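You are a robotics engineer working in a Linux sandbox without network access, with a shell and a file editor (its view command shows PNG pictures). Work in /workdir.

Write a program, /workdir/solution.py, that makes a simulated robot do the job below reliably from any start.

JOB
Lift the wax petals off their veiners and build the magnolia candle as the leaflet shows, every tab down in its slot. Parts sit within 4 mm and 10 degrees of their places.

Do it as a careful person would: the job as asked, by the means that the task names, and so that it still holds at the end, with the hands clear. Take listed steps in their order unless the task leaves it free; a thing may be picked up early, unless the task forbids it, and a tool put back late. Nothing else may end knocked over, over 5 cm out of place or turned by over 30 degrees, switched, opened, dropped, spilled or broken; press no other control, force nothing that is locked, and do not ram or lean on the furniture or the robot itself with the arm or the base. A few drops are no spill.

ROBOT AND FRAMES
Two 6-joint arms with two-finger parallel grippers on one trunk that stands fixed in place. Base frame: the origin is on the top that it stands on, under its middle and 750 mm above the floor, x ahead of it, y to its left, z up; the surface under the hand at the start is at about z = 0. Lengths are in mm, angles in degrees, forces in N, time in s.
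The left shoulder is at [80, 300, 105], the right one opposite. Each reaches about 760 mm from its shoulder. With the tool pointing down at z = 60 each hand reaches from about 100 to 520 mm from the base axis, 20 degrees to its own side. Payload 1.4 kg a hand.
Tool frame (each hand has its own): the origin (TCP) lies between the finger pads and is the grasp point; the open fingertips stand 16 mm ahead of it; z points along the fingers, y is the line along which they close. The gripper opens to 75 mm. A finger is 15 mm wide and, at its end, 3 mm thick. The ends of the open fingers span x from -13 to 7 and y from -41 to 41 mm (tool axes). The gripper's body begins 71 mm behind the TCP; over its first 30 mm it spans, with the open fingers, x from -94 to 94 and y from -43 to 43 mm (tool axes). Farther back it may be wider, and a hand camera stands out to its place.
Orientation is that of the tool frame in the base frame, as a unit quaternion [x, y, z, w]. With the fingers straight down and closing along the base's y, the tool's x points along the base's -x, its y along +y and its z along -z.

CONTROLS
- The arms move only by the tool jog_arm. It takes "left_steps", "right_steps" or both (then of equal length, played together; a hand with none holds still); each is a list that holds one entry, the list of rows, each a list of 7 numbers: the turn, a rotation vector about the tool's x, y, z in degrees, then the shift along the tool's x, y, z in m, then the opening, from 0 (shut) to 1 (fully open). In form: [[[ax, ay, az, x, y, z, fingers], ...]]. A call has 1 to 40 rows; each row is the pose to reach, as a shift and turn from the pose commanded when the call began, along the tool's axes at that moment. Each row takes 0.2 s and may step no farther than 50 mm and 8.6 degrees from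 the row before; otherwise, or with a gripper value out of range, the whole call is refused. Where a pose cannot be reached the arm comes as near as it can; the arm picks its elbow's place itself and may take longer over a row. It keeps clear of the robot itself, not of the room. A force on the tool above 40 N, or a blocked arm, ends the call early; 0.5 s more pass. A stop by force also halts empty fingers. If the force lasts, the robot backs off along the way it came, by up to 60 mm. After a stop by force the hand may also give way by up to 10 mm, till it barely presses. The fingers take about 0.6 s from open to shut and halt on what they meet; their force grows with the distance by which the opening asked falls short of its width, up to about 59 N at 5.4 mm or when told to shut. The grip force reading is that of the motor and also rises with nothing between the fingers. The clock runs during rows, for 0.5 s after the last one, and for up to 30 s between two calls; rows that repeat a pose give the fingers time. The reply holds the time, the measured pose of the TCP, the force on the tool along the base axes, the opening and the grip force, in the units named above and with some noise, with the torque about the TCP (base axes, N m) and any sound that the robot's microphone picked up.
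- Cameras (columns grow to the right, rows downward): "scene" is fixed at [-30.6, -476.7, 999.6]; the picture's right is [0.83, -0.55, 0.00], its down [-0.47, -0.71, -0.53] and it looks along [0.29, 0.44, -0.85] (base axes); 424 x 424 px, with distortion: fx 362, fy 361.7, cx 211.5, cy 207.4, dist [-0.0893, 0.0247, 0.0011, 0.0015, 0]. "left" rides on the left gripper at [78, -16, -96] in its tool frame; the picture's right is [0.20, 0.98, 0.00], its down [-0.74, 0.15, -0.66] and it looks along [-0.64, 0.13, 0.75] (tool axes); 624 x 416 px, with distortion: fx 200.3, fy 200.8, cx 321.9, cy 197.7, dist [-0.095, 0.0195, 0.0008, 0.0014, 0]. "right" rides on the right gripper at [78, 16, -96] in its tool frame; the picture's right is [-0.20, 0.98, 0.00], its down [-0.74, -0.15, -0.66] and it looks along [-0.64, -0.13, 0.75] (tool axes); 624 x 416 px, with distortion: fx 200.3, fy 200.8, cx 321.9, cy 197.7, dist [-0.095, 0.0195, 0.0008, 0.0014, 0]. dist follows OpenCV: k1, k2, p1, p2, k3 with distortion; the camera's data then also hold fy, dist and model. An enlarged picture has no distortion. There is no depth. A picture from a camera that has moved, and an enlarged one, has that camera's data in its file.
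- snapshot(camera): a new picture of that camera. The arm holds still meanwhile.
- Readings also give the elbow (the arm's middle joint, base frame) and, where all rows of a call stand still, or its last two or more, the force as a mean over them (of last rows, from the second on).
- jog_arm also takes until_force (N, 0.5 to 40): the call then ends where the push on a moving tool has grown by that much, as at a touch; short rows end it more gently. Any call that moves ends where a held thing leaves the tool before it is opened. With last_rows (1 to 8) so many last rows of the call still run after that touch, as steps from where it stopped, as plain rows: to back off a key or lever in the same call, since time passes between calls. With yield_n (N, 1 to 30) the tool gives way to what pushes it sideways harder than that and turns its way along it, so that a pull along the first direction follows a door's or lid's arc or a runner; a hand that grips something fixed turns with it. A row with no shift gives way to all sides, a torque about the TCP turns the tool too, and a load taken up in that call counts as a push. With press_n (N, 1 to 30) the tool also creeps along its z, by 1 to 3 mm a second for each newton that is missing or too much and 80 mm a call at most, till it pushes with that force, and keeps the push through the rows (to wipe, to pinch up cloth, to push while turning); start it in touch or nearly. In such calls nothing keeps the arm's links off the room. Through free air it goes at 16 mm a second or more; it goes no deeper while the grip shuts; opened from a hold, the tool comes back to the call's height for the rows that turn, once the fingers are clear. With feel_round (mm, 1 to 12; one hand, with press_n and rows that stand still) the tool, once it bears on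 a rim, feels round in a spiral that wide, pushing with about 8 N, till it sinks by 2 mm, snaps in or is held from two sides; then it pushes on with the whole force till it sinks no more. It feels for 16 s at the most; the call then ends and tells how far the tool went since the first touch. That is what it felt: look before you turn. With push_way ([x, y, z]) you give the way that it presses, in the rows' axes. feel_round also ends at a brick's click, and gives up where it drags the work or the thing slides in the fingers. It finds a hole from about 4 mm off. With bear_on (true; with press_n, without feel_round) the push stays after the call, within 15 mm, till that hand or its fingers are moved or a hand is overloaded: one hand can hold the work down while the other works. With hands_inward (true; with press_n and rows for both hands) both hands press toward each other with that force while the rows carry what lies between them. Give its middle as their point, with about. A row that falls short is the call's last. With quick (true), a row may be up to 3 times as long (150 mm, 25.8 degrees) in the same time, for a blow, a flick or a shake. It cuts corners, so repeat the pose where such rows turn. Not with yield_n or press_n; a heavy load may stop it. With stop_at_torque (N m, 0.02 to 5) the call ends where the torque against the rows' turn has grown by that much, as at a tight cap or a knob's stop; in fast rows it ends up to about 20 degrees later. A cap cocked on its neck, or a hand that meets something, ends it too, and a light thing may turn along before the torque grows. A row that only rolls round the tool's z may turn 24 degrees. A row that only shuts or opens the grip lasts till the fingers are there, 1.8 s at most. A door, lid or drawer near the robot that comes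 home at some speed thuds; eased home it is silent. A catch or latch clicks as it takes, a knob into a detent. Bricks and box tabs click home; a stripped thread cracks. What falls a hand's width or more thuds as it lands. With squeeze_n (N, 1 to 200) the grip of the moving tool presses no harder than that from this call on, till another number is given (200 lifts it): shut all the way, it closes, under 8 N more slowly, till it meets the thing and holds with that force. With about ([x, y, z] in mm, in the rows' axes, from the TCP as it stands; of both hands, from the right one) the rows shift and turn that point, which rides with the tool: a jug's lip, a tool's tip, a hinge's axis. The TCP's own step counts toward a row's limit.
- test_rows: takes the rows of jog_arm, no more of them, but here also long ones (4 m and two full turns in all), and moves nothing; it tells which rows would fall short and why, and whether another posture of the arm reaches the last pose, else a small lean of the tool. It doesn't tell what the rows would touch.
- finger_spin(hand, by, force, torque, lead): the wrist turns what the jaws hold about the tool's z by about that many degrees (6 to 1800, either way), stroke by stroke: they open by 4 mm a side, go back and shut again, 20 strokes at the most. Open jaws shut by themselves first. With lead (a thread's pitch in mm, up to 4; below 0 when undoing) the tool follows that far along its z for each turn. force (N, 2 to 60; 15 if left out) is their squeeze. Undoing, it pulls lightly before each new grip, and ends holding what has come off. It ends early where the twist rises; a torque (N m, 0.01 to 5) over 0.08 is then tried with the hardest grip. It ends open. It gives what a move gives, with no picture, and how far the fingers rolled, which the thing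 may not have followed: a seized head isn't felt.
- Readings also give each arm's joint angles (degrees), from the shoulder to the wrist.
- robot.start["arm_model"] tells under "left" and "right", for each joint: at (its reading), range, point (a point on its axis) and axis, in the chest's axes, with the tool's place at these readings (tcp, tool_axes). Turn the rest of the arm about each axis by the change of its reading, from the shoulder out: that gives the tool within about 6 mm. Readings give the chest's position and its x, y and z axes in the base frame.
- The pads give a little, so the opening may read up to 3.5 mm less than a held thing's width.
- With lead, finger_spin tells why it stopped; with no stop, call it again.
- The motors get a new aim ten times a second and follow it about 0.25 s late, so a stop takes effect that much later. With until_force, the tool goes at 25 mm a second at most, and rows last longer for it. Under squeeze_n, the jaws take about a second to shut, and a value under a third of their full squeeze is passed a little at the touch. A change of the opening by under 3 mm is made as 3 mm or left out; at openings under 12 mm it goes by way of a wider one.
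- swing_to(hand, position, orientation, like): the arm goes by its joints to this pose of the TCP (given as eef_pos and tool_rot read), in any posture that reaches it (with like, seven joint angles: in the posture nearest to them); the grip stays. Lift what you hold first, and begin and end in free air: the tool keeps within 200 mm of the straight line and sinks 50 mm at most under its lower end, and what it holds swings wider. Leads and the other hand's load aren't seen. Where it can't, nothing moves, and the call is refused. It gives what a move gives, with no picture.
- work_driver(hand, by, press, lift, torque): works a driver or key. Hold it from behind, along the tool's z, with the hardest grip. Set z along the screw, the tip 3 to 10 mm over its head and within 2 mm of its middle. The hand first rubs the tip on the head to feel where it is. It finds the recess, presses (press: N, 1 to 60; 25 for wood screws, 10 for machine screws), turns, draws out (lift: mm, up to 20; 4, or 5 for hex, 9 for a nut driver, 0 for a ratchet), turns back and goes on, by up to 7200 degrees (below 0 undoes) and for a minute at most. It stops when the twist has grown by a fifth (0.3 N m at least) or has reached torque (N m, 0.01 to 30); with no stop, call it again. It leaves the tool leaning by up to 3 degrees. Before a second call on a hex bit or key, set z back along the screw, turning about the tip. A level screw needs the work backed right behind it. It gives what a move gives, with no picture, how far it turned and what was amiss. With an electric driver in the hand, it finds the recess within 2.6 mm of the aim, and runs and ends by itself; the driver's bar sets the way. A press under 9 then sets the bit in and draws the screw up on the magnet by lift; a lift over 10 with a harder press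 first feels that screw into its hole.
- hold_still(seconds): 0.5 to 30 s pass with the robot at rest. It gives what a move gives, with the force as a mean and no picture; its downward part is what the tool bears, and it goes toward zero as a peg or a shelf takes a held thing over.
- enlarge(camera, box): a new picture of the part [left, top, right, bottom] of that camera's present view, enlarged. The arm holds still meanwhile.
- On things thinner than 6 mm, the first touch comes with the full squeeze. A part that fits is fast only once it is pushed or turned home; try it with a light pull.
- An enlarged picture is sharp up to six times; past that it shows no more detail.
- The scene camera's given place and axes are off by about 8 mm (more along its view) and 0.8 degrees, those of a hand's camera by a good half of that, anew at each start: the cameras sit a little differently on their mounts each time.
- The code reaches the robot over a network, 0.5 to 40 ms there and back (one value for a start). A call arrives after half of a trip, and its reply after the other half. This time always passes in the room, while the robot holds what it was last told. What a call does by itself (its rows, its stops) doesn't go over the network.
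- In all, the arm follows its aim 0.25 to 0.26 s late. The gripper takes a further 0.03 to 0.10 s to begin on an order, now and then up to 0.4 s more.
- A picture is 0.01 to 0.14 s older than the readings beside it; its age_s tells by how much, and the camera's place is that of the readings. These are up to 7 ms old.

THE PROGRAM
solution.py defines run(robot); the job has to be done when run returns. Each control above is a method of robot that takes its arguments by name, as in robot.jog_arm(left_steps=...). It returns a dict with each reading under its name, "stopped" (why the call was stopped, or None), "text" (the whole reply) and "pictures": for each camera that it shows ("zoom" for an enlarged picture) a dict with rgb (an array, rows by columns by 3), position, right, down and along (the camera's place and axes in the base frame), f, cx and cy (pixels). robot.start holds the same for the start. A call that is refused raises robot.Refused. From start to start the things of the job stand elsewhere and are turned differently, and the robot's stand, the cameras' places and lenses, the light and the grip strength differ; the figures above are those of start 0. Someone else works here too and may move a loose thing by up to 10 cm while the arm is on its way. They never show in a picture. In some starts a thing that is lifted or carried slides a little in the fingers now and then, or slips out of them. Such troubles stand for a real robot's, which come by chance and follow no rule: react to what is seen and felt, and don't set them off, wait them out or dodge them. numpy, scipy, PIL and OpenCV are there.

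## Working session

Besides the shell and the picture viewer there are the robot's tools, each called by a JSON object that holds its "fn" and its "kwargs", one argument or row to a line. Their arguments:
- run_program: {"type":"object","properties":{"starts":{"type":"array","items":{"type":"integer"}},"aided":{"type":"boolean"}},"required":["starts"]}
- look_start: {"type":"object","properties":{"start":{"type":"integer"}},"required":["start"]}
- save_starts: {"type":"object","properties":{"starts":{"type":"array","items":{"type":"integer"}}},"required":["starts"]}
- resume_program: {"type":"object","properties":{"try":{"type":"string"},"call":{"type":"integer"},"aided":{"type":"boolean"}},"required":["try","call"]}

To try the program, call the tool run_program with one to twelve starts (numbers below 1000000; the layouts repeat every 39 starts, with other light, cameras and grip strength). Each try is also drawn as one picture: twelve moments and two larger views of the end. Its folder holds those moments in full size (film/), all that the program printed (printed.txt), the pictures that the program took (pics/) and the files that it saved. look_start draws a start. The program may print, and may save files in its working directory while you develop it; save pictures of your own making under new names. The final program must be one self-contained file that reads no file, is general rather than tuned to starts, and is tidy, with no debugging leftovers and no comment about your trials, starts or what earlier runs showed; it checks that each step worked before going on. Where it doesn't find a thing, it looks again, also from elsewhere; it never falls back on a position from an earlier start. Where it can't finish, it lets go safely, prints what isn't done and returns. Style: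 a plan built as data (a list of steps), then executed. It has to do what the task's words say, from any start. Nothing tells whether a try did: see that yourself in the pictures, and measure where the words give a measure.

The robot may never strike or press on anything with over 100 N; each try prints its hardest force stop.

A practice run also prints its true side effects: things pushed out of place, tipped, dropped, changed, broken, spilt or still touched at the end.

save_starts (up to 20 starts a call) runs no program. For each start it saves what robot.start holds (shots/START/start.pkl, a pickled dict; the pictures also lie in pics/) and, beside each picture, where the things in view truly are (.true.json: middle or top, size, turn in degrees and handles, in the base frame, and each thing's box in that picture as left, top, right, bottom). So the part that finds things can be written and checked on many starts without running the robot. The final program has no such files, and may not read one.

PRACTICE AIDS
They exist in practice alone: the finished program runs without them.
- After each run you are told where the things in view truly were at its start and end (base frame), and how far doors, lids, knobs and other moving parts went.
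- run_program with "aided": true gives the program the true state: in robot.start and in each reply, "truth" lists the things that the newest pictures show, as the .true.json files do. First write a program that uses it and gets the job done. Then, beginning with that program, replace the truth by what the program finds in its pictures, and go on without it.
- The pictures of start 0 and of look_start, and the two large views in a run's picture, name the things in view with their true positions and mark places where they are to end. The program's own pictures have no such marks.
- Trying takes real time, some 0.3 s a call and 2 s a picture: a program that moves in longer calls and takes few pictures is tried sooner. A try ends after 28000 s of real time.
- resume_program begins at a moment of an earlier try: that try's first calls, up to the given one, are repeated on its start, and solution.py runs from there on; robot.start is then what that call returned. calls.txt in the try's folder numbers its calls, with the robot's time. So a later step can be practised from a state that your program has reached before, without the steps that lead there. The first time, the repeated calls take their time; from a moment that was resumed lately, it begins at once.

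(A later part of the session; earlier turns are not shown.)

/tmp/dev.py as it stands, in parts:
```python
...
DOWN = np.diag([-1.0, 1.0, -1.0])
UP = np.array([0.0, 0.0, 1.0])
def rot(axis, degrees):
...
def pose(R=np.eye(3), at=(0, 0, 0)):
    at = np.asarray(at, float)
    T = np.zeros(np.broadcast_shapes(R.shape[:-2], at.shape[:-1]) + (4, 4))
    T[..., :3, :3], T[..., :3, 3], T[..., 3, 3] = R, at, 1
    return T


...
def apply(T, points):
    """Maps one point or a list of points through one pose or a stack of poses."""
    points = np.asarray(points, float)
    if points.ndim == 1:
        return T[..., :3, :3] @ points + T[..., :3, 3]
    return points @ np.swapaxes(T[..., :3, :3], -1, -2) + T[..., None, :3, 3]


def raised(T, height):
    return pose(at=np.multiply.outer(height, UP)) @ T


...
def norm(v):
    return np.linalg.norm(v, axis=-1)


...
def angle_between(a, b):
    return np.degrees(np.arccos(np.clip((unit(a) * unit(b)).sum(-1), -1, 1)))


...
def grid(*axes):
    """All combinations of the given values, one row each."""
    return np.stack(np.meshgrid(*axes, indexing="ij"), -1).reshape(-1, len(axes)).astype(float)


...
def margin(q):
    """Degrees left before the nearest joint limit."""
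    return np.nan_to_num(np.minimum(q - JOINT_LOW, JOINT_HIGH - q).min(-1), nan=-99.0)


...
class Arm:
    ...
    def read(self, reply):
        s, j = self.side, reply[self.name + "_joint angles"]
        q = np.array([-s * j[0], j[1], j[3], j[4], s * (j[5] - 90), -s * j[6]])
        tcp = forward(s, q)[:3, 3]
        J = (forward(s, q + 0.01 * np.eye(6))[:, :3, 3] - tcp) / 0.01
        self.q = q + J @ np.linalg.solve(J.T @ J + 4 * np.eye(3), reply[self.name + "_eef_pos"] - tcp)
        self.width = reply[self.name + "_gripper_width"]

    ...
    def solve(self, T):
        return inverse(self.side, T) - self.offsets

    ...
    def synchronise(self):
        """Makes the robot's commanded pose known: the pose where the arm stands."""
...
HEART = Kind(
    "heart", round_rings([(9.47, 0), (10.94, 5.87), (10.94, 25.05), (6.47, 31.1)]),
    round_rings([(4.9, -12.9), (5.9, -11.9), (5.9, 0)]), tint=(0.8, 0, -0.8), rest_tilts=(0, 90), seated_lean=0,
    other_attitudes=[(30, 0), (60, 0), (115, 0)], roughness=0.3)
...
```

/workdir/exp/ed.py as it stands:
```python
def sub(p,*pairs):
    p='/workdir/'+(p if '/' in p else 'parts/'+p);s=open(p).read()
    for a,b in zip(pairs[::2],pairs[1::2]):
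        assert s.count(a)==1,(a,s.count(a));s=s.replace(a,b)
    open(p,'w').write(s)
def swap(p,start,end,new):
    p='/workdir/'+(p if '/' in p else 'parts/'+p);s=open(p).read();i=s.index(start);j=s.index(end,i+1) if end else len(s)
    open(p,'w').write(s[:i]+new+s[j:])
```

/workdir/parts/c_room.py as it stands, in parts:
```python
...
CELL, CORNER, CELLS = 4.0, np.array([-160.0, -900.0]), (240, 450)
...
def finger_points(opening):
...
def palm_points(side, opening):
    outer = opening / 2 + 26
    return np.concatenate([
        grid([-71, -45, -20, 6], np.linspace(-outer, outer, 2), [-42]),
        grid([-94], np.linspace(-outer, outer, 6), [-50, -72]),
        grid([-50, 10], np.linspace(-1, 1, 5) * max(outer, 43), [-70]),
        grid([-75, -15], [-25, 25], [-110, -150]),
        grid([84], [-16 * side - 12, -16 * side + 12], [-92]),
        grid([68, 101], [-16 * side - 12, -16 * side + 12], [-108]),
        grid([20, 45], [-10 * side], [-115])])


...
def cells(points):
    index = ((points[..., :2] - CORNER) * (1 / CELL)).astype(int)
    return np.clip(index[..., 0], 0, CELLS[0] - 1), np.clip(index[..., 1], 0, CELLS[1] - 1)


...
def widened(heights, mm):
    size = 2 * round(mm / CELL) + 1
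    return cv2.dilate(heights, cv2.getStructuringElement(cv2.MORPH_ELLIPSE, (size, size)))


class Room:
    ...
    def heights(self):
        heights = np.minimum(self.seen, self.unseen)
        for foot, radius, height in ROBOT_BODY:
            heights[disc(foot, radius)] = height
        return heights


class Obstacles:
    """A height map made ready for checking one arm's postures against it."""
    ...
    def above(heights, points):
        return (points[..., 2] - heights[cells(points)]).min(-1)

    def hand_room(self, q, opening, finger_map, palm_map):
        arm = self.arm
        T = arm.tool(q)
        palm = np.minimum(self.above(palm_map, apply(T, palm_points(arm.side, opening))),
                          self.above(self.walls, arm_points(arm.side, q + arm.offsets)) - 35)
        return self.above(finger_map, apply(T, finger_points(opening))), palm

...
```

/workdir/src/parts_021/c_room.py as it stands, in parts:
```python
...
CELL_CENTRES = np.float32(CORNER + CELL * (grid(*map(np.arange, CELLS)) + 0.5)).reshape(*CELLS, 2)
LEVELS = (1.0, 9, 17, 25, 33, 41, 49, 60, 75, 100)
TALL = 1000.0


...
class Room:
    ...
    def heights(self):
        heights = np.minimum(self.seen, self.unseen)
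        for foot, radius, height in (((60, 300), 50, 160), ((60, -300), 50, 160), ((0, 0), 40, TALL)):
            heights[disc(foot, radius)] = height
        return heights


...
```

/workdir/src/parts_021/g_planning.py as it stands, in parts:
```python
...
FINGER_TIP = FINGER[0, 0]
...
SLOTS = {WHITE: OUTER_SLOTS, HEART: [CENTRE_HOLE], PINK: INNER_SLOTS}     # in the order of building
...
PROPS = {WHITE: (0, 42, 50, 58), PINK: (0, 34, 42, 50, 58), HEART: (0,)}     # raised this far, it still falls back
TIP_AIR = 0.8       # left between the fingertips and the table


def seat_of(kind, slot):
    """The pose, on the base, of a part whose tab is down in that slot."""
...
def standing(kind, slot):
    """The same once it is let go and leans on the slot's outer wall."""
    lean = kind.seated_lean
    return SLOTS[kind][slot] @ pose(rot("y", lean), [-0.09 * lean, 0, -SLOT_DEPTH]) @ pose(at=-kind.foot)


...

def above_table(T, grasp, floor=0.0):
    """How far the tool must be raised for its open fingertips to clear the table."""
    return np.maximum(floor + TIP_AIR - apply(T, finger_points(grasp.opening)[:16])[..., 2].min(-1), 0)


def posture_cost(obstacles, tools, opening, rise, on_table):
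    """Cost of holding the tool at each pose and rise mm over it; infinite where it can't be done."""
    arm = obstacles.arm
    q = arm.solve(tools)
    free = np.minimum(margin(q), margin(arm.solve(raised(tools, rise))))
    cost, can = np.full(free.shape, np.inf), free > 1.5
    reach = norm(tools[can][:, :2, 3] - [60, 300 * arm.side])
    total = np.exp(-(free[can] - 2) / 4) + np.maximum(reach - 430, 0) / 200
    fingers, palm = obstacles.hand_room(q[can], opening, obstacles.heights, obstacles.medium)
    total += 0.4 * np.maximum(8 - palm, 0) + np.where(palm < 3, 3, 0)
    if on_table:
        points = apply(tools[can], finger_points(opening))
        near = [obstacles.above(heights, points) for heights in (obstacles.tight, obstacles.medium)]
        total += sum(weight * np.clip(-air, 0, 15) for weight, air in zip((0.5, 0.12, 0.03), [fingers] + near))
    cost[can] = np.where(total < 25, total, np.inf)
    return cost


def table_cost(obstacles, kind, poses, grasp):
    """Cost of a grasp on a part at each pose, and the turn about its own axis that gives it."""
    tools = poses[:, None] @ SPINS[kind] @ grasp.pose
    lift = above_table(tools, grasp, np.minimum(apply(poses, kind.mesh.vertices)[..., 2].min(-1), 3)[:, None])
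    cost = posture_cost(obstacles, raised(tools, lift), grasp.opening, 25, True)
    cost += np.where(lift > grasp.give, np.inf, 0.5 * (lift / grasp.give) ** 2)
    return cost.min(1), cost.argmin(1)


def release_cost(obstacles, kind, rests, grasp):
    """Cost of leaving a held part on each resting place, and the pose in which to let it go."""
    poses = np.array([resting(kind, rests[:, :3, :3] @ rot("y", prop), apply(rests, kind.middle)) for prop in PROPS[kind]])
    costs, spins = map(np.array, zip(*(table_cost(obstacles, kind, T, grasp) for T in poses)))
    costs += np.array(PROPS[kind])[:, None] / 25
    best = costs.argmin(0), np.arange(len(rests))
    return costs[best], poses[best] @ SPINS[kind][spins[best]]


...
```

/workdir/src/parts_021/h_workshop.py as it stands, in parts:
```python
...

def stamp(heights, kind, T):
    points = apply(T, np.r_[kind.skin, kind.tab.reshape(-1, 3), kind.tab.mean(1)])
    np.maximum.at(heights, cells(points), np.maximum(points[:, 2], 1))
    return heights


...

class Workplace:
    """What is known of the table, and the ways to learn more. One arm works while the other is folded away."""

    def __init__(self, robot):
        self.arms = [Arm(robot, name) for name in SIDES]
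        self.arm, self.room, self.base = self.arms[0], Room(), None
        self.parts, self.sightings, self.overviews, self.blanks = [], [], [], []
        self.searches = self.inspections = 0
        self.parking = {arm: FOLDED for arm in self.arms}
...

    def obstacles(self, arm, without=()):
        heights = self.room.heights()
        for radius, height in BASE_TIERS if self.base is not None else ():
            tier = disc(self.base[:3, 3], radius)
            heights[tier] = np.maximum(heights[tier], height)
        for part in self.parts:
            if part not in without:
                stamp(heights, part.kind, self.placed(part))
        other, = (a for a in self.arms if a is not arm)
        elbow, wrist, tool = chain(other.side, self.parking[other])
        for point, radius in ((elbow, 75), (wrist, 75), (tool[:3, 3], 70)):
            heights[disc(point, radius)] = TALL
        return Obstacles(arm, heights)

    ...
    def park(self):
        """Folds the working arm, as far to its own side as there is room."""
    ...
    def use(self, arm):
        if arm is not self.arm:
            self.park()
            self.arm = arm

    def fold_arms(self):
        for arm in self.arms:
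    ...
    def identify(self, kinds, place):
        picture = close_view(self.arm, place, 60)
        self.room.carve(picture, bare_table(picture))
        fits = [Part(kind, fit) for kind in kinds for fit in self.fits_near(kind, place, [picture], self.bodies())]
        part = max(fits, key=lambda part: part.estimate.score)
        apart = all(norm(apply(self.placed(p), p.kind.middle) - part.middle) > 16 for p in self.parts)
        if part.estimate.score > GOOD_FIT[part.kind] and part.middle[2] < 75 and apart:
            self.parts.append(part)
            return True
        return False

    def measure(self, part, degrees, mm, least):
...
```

View /workdir/v/a.png

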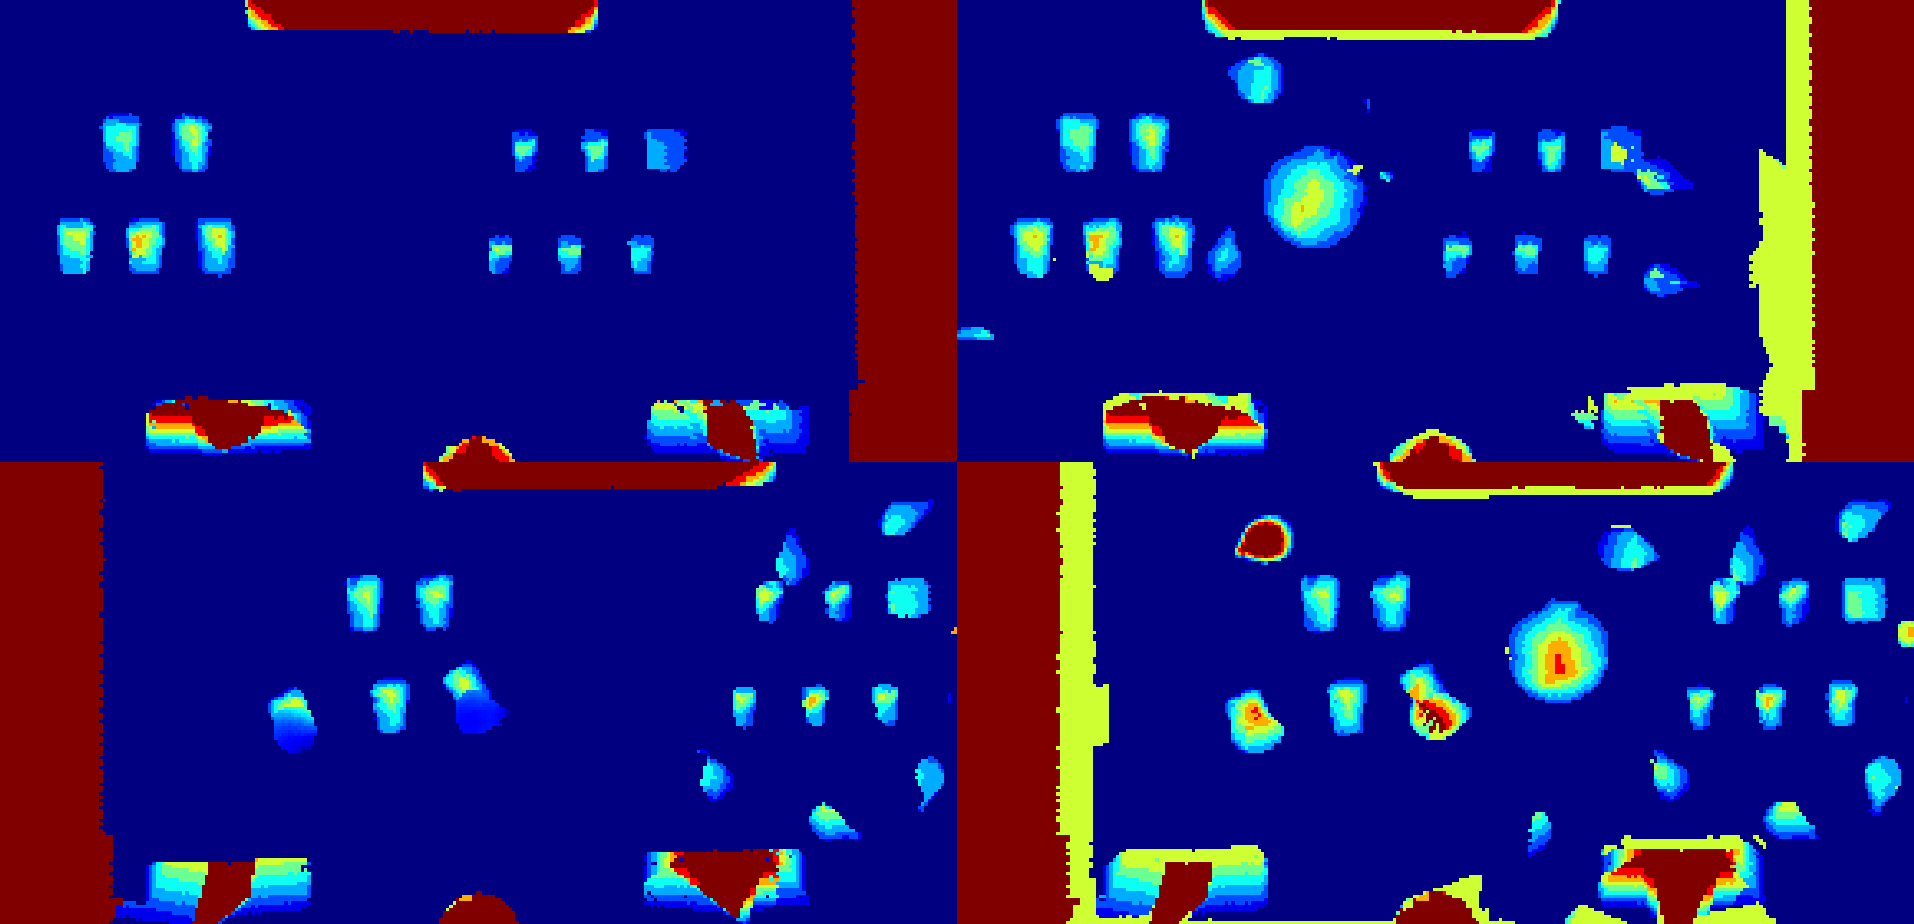

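```bash
cd /workdir && cp src/parts_021/c_room.py parts/c_room.py && cd exp && python3 - <<'E'
from ed import *
sub('c_room.py','LEVELS = (1.0, 9, 17, 25, 33, 41, 49, 60, 75, 100)\nTALL = 1000.0\n','''LEVELS = (1.0, 9, 17, 24, 47, 60, 75, 100)      # what reaches over 24 may have a thin tip as high as a veiner's
TALL = 1000.0
ROBOT_BODY = (((60, 300), 62, 165), ((60, -300), 62, 165), ((0, 0), 50, 130), ((-60, 0), 55, TALL))
''',
'''        for foot, radius, height in (((60, 300), 50, 160), ((60, -300), 50, 160), ((0, 0), 40, TALL)):''','''        for foot, radius, height in ROBOT_BODY:''',
'''        grid([-71, -45, -20, 6], np.linspace(-outer, outer, 2), [-42]),
        grid([-94], np.linspace(-outer, outer, 6), [-50, -72]),
''','''        grid([-45, -20, 6], [-outer, outer], [-42]),
        grid([-59], [5 - outer, 22 - outer, outer - 22, outer - 5], [-37]),
        grid([-75], [-outer, 22 - outer, outer - 22, outer], [-43]),
        grid([-94], np.linspace(-outer, outer, 8), [-50, -72]),
''')
swap('g_planning.py','def posture_cost','def table_cost','''def posture_cost(obstacles, tools, opening, rise, on_table):
    """Cost of holding the tool at each pose and rise mm over it; infinite where it can't be done."""
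    arm = obstacles.arm
    q = arm.solve(tools)
    free = np.minimum(margin(q), margin(arm.solve(raised(tools, rise))))
    cost, can = np.full(free.shape, np.inf), free > 1.5
    reach = norm(tools[can][:, :2, 3] - [60, 300 * arm.side])
    total = np.exp(-(free[can] - 2) / 4) + np.maximum(reach - 430, 0) / 200
    fingers, palm = obstacles.hand_room(q[can], opening, obstacles.heights, obstacles.medium)
    total += 0.4 * np.maximum(8 - palm, 0) + np.select([palm < -4, palm < 3], [np.inf, 3])
    if on_table:
        points, sight = apply(tools[can], finger_points(opening)), apply(tools[can], LINE_OF_SIGHT)
        near = [obstacles.above(heights, points) for heights in (obstacles.tight, obstacles.medium)]
        total += sum(weight * np.clip(-air, 0, 15) for weight, air in zip((0.6, 0.12, 0.03), [fingers] + near))
        total += np.where(fingers < -9, np.inf, 1.5 * (obstacles.above(obstacles.heights, sight) < 0))
    cost[can] = total
    return cost


''')
sub('g_planning.py','TIP_AIR = 0.8       # left between the fingertips and the table\n','''TIP_AIR = 0.8       # left between the fingertips and the table
LINE_OF_SIGHT = np.linspace([18, 0, -10], [74, 0, -90], 7)      # from near the fingertips to the hand's camera
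PUSH_OPENING, PUSH_COST = 14.0, 3.0
''')
sub('g_planning.py','def release_cost(','''def pushes(obstacles, kind, T):
    """Ways to push a part across the table: their costs, the tool's poses at the start, the strokes, and the part's ends."""
    points = apply(T, np.r_[kind.skin[::5], kind.tab.mean(1)])
    middle = np.r_[apply(T, kind.middle)[:2], max(points[:, 2].min(), 0)]
    bearing, length, gap, yaw, lean = grid(range(0, 360, 30), (30, 60), (13, 22), range(0, 360, 45), range(5)).T
    ways = rot("z", bearing)[:, :, 0]
    along, across = (axis @ (middle - points).T for axis in (ways, np.cross(UP, ways)))
    behind = np.where(abs(across) < 11, along, 0).max(1) + gap
    R = rot("z", 90 * lean) @ rot("y", 22 * (lean > 0)) @ DOWN @ rot("z", yaw)
    starts = pose(R, middle - ways * behind[:, None] + 5 * UP - R @ [0, 0, FINGER_TIP])
    strokes, shifts = ways * (length + gap - 6)[:, None], ways * length[:, None]
    own = Obstacles(obstacles.arm, stamp(obstacles.heights.copy(), kind, T))
    cost = posture_cost(own, starts, PUSH_OPENING, 25, True) + (lean > 0) * 0.2 + gap / 100
    for share in (0.5, 1):
        cost += posture_cost(obstacles, pose(at=share * strokes) @ starts, PUSH_OPENING, 25, True) / 2
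        cost += 6 * (obstacles.tight[cells(points + share * shifts[:, None])] > 1).mean(1)
    return cost, starts, strokes, pose(at=shifts) @ T


def release_cost(''')
# stamp belongs with the maps
s=open('/workdir/parts/h_workshop.py').read();i=s.index('def stamp(');j=s.index('class Workplace')
block=s[i:j];open('/workdir/parts/h_workshop.py','w').write(s[:i]+s[j:])
block='''def surface(kind, T):
    return apply(T, np.r_[kind.skin, kind.tab.reshape(-1, 3), kind.tab.mean(1)])


def stamp(heights, kind, T):
    points = surface(kind, T)
    np.maximum.at(heights, cells(points), np.maximum(points[:, 2], 1))
    return heights


def room_under(kind, T):
    """How high anything under a part can reach: nothing is there if it lies flat on the table."""
    points, heights = surface(kind, T), np.full(CELLS, TALL, np.float32)
    flat = points[:, 2].min() < 6 and min(angle_between(T[2, :3], R[2]) for R in rot("y", kind.rest_tilts)) < 5
    np.minimum.at(heights, cells(points), 0 if flat or kind is HEART else np.maximum(points[:, 2] - 4, 0))
    return -widened(-heights, 4)


'''
sub('g_planning.py','def above_table(',block+'def above_table(')
sub('h_workshop.py','''    def obstacles(self, arm, without=()):
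        heights = self.room.heights()
''','''    def obstacles(self, arm, without=(), finished=False):
        """The map for one arm, leaving out some parts, or with the flower as it will be once it is finished."""
        heights = self.room.heights()
        for kind in SLOTS if finished else ():
            for slot in range(len(SLOTS[kind])):
                stamp(heights, kind, self.base @ standing(kind, slot))
''','''            self.park()
            self.arm = arm
''','''            self.park()
            self.arm = arm
            arm.synchronise()       # a stop of the other arm changes this one's commanded pose too
''','''            self.parts.append(part)
            return True
''','''            self.parts.append(part)
            self.room.seen = np.minimum(self.room.seen, room_under(part.kind, part.estimate.pose))
            return True
''')
E
```

```text
(no output)
```

```bash
cd /workdir && ls && wc -l parts/* && cat parts/a_geometry* parts/b_arm*
```

```text
__pycache__
build.sh
exp
ins.sh
lib.py
mont.py
parts
pics
plot.py
resume.sh
runs
shot.py
shots
show.py
solution.py
src
start0
v
  104 parts/a_geometry.py
  199 parts/b_arm.py
  159 parts/c_room.py
  168 parts/d_shapes.py
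  157 parts/e_vision.py
  228 parts/f_finding.py
  258 parts/g_planning.py
  260 parts/h_workshop.py
  414 parts/i_building.py
 1947 total
"""Builds the magnolia candle: white petals, then the heart, then pink petals.

The hand cameras fit shape models to the outlines that they see. That calibrates the arms on
the flower base, finds the parts, and measures each held part against its slot before it goes in.
Lengths are in mm and angles in degrees; a pose is a 4 x 4 matrix, a twist is (radians, mm).
"""
import functools
import itertools
from dataclasses import dataclass

import cv2
import numpy as np
from scipy.interpolate import CubicSpline
from scipy.ndimage import gaussian_filter1d
from scipy.optimize import least_squares
from scipy.spatial.transform import Rotation

cv2.setNumThreads(1)


class Setback(Exception):
    """A step went wrong in a way that a fresh look and another try may mend."""


# ---------------------------------------------------------------- geometry

DOWN = np.diag([-1.0, 1.0, -1.0])
UP = np.array([0.0, 0.0, 1.0])


def rot(axis, degrees):
    angle = np.radians(np.asarray(degrees, float))
    i = "xyz".index(axis)
    j, k = (i + 1) % 3, (i + 2) % 3
    R = np.zeros(angle.shape + (3, 3))
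    R[..., i, i] = 1
    R[..., j, j] = R[..., k, k] = np.cos(angle)
    R[..., k, j] = np.sin(angle)
    R[..., j, k] = -R[..., k, j]
    return R


def pose(R=np.eye(3), at=(0, 0, 0)):
    at = np.asarray(at, float)
    T = np.zeros(np.broadcast_shapes(R.shape[:-2], at.shape[:-1]) + (4, 4))
    T[..., :3, :3], T[..., :3, 3], T[..., 3, 3] = R, at, 1
    return T


def inv(T):
    R = np.swapaxes(T[..., :3, :3], -1, -2)
    return pose(R, -(R @ T[..., :3, 3:])[..., 0])


def apply(T, points):
    """Maps one point or a list of points through one pose or a stack of poses."""
    points = np.asarray(points, float)
    if points.ndim == 1:
        return T[..., :3, :3] @ points + T[..., :3, 3]
    return points @ np.swapaxes(T[..., :3, :3], -1, -2) + T[..., None, :3, 3]


def raised(T, height):
    return pose(at=np.multiply.outer(height, UP)) @ T


def from_twist(twist):
    return pose(Rotation.from_rotvec(twist[..., :3]).as_matrix(), twist[..., 3:])


def to_twist(T):
    return np.concatenate([Rotation.from_matrix(T[..., :3, :3]).as_rotvec(), T[..., :3, 3]], -1)


def adjoint(T):
    """Carries a twist from the frame T to the frame in which T is given."""
    R = T[:3, :3]
    return np.block([[R, np.zeros((3, 3))], [np.cross(T[:3, 3], R.T).T, R]])


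def spread(degrees, mm):
    """Covariance of a twist, from its standard deviations."""
    return np.diag(np.r_[np.radians(degrees) * np.ones(3), mm * np.ones(3)] ** 2)


def norm(v):
    return np.linalg.norm(v, axis=-1)


def unit(v):
    return v / np.maximum(norm(v), 1e-9)[..., None]


def angle_between(a, b):
    return np.degrees(np.arccos(np.clip((unit(a) * unit(b)).sum(-1), -1, 1)))


def heading(T):
    return np.degrees(np.arctan2(T[..., 1, 0], T[..., 0, 0]))


def grid(*axes):
    """All combinations of the given values, one row each."""
    return np.stack(np.meshgrid(*axes, indexing="ij"), -1).reshape(-1, len(axes)).astype(float)


# ---------------------------------------------------------------- arms

SIDES = {"left": 1.0, "right": -1.0}
UPPER_ARM, FOREARM, WRIST = 264.0, np.array([245.0, 0, 60]), 74.0
WRIST_TO_TCP = np.array([44.0, 0, 166.3])
JOINT_LOW = np.array([-140.0, -60, 2, -88, -75, -118])
JOINT_HIGH = np.array([140.0, 118, 170, 88, 75, 118])
FULL_OPENING = 75.0
JOINT_SCATTER = 0.12        # how far friction lets a joint stop from where it was sent
JOINT_SETS = np.array(list(itertools.product([False, True], repeat=6)))


def chain(side, q):
    """Elbow, wrist and tool pose at the joint angles q."""
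    R = rot("z", q[..., 0])
    shoulder = [60, 300 * side, 105] + R @ [20, 0, 0]
    R = R @ rot("y", q[..., 1])
    elbow = shoulder + R @ [0, 0, UPPER_ARM]
    R = R @ rot("y", q[..., 2] - 90)
    wrist = elbow + R @ FOREARM
    R = R @ rot("y", q[..., 3] - 90)
    wrist = wrist - R @ [0, 0, WRIST]
    R = R @ rot("x", q[..., 4]) @ DOWN @ rot("z", q[..., 5])
    return elbow, wrist, pose(R, wrist + R @ WRIST_TO_TCP)


def forward(side, q):
    return chain(side, q)[2]


def inverse(side, T):
    """Joint angles for the tool pose T; NaN where it is out of reach."""
    x, y, z = np.moveaxis(apply(T, -WRIST_TO_TCP) - [60, 300 * side, 105], -1, 0)
    yaw = np.arctan2(y, x)
    Q = rot("z", -np.degrees(yaw)) @ T[..., :3, :3] @ DOWN
    lean = np.arctan2(Q[..., 0, 2], Q[..., 2, 2])
    out, up = np.hypot(x, y) - 20 + WRIST * np.sin(lean), z + WRIST * np.cos(lean)
    forearm = norm(FOREARM)
    cosine = (out ** 2 + up ** 2 - UPPER_ARM ** 2 - forearm ** 2) / (2 * UPPER_ARM * forearm)
    bend = np.arccos(np.where(abs(cosine) <= 1, cosine, np.nan))
    lift = np.arctan2(out, up) - np.arctan2(forearm * np.sin(bend), UPPER_ARM + forearm * cosine)
    elbow = bend + np.arctan2(FOREARM[2], FOREARM[0])
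    return np.degrees(np.stack([yaw, lift, elbow, lean + np.pi - lift - elbow,
                                np.arcsin(np.clip(-Q[..., 1, 2], -1, 1)),
                                -np.arctan2(Q[..., 1, 0], Q[..., 1, 1])], -1))


def margin(q):
    """Degrees left before the nearest joint limit."""
    return np.nan_to_num(np.minimum(q - JOINT_LOW, JOINT_HIGH - q).min(-1), nan=-99.0)


def camera_pose(data):
    return pose(np.c_[data["right"], data["down"], data["along"]], data["position"])


class Arm:
    """One arm. Joint angles are as the motors read them, poses are calibrated."""

    def __init__(self, robot, name):
        self.robot, self.name, self.side = robot, name, SIDES[name]
        self.offsets, self.mount_error = np.zeros(6), np.zeros(6)
        self.band_bias, self.balance = np.zeros((2, 6)), np.ones(3, np.float32)
        self.opening = FULL_OPENING
        self.read(robot.start)
        self.command = self.q
        self.lens = robot.start["pictures"][name]
        self.nominal_mount = inv(forward(self.side, self.q)) @ camera_pose(self.lens)

    def read(self, reply):
        s, j = self.side, reply[self.name + "_joint angles"]
        q = np.array([-s * j[0], j[1], j[3], j[4], s * (j[5] - 90), -s * j[6]])
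        tcp = forward(s, q)[:3, 3]
        J = (forward(s, q + 0.01 * np.eye(6))[:, :3, 3] - tcp) / 0.01
        self.q = q + J @ np.linalg.solve(J.T @ J + 4 * np.eye(3), reply[self.name + "_eef_pos"] - tcp)
        self.width = reply[self.name + "_gripper_width"]

    @property
    def mount(self):
        return self.nominal_mount @ from_twist(self.mount_error)

    def tool(self, q=None):
        return forward(self.side, (self.q if q is None else q) + self.offsets)

    def solve(self, T):
        return inverse(self.side, T) - self.offsets

    def band(self, q, direction):
        """How far the command must lead each joint for it to move against its friction."""
        reach = norm(chain(self.side, q)[1][..., :2] - [60, 300 * self.side])
        half = np.zeros_like(q) + [0.36, 0, 0.75, 0.7, 0.65, 0.58]
        half[..., 1] = np.clip(0.1 + 0.0026 * reach, 0.5, 1.5)
        bias = self.band_bias
        return direction * (half + (bias[0] - bias[1]) / 2) + bias.mean(0)

    def synchronise(self):
        """Makes the robot's commanded pose known: the pose where the arm stands."""
        T, s = forward(self.side, self.q), self.side
        q = self.command = self.q
        try:
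            self.read(self.robot.swing_to(
                hand=self.name, position=T[:3, 3].tolist(),
                orientation=Rotation.from_matrix(T[:3, :3]).as_quat().tolist(),
                like=[float(a) for a in (-s * q[0], q[1], 0, q[2], q[3], 90 + s * q[4], -s * q[5])]))
        except self.robot.Refused:
            self.read(self.robot.hold_still(seconds=0.5))

    def send(self, commands, **options):
        """Plays joint commands as rows; raises Setback if the robot didn't follow them all."""
        rows = []
        for a, b in zip([self.command, *commands], commands):
            parts = int(self.steps(a, b, 44, 8.0) + 1)
            rows += list(np.linspace(a, b, parts + 1)[1:])
        for first in range(0, len(rows), 21):
            chunk = np.array(rows[first:first + 21])
            twists = to_twist(inv(forward(self.side, self.command)) @ forward(self.side, chunk))
            steps = np.c_[np.degrees(twists[:, :3]), twists[:, 3:] / 1000,
                          np.full(len(chunk), self.opening / FULL_OPENING)]
            try:
                reply = self.robot.jog_arm(**{self.name + "_steps": [steps.tolist()]}, **options)
            except self.robot.Refused as refusal:
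                self.synchronise()
                raise Setback(f"a move was refused: {refusal}")
            self.read(reply)
            self.command = chunk[-1]
            if reply["stopped"] or "short by" in reply["text"]:
                self.synchronise()
                raise Setback(f"the {self.name} arm stopped short: {reply['stopped']}")

    def steps(self, a, b, mm, degrees):
        """Length of the joint move from a to b, in steps of at most the given size."""
        T = forward(self.side, np.linspace(a, b, 5))
        twists = to_twist(inv(T[:-1]) @ T[1:])
        return 4 * max(norm(twists[:, 3:]).max() / mm, np.degrees(norm(twists[:, :3])).max() / degrees)

    def follow(self, waypoints, pace=36.0, rest=2):
        """Moves through joint waypoints at up to pace mm a row, leading each joint by its friction."""
        start, commands, direction = self.q, [], np.zeros(6)
        for a, b in zip([start, *waypoints], waypoints):
            direction = np.where(abs(b - a) > 0.02, np.sign(b - a), direction)
            parts = int(self.steps(a, b, pace, min(7.0, pace / 2.5)) + 1)
            path = np.linspace(a, b, parts + 1)[1 if commands else 0:]
            commands += list(path + self.band(path, direction))
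        self.send(commands + commands[-1:] * rest)
        moved = (direction != 0) & (abs(self.q - start) > 0.08) & (rest > 0)
        lag = np.clip(self.command - self.q - self.band(self.q, direction), -0.3, 0.3)
        self.band_bias[0] += 0.35 * lag * (moved & (direction > 0))
        self.band_bias[1] += 0.35 * lag * (moved & (direction < 0))
        self.band_bias = np.clip(self.band_bias, -0.5, 0.5)

    def rates(self, frame):
        """Turn and shift of a frame that rides on the tool, per degree of each joint, in base axes."""
        here, moved = self.tool() @ frame, self.tool(self.q + 0.01 * np.eye(6)) @ frame
        turns = Rotation.from_matrix(moved[:, :3, :3] @ here[:3, :3].T).as_rotvec(degrees=True)
        return np.c_[turns, moved[:, :3, 3] - here[:3, 3]].T / 0.01

    def miss(self, frame, goal):
        """Turn (degrees) and shift that would bring a frame on the tool to its goal."""
        here = self.tool() @ frame
        turn = Rotation.from_matrix(goal[:3, :3] @ here[:3, :3].T).as_rotvec(degrees=True)
        return np.r_[turn, goal[:3, 3] - here[:3, 3]]

    def correction(self, frame, goal, tolerance):
        """The joint move that best mends the miss, given that every joint that moves adds scatter."""
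        J, miss = self.rates(frame) / tolerance[:, None], self.miss(frame, goal) / tolerance
        sets = J * JOINT_SETS[:, None, :]
        moves = np.linalg.pinv(sets) @ miss
        moves = np.clip(self.q + moves, JOINT_LOW + 1.5, JOINT_HIGH - 1.5) - self.q
        cost = norm(moves @ J.T - miss) ** 2 + JOINT_SCATTER ** 2 * (sets ** 2).sum((1, 2))
        best = cost[1:].argmin() + 1
        return moves[best] * JOINT_SETS[best]

    def settle(self, frame, goal, tolerance, tries=6):
        """Nudges a frame on the tool to within tolerance (turns, then shifts) of its goal."""
        tolerance, shove = np.asarray(tolerance, float), np.zeros(6)
        for _ in range(tries):
            if (abs(self.miss(frame, goal)) <= tolerance).all():
                return
            before, move = self.q, self.correction(frame, goal, tolerance)
            self.follow([before + move + np.sign(move) * (shove - 0.04) * (abs(move) > 0.04)], pace=6, rest=1)
            shove = np.where((abs(move) > 0.02) & (abs(self.q - before) < 0.04), shove + 0.1, 0)
            self.expect(frame, goal, 6)

    def expect(self, frame, goal, mm):
        if norm(self.miss(frame, goal)[3:]) > mm:
            raise Setback(f"something is in the {self.name} hand's way")

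    def move(self, frame, goal, pace=8):
        """A short move that takes a frame on the tool to its goal."""
        q = self.solve(goal @ inv(frame))
        if margin(q) < -1.5:
            raise Setback(f"the {self.name} arm can't reach that pose")
        self.follow([np.clip(q, JOINT_LOW + 1.2, JOINT_HIGH - 1.2)], pace, rest=1)

    def set_fingers(self, opening, **options):
        self.opening = float(np.clip(opening, 0, FULL_OPENING))
        self.send([self.q + self.band(self.q, 0)] * 6, **options)
```

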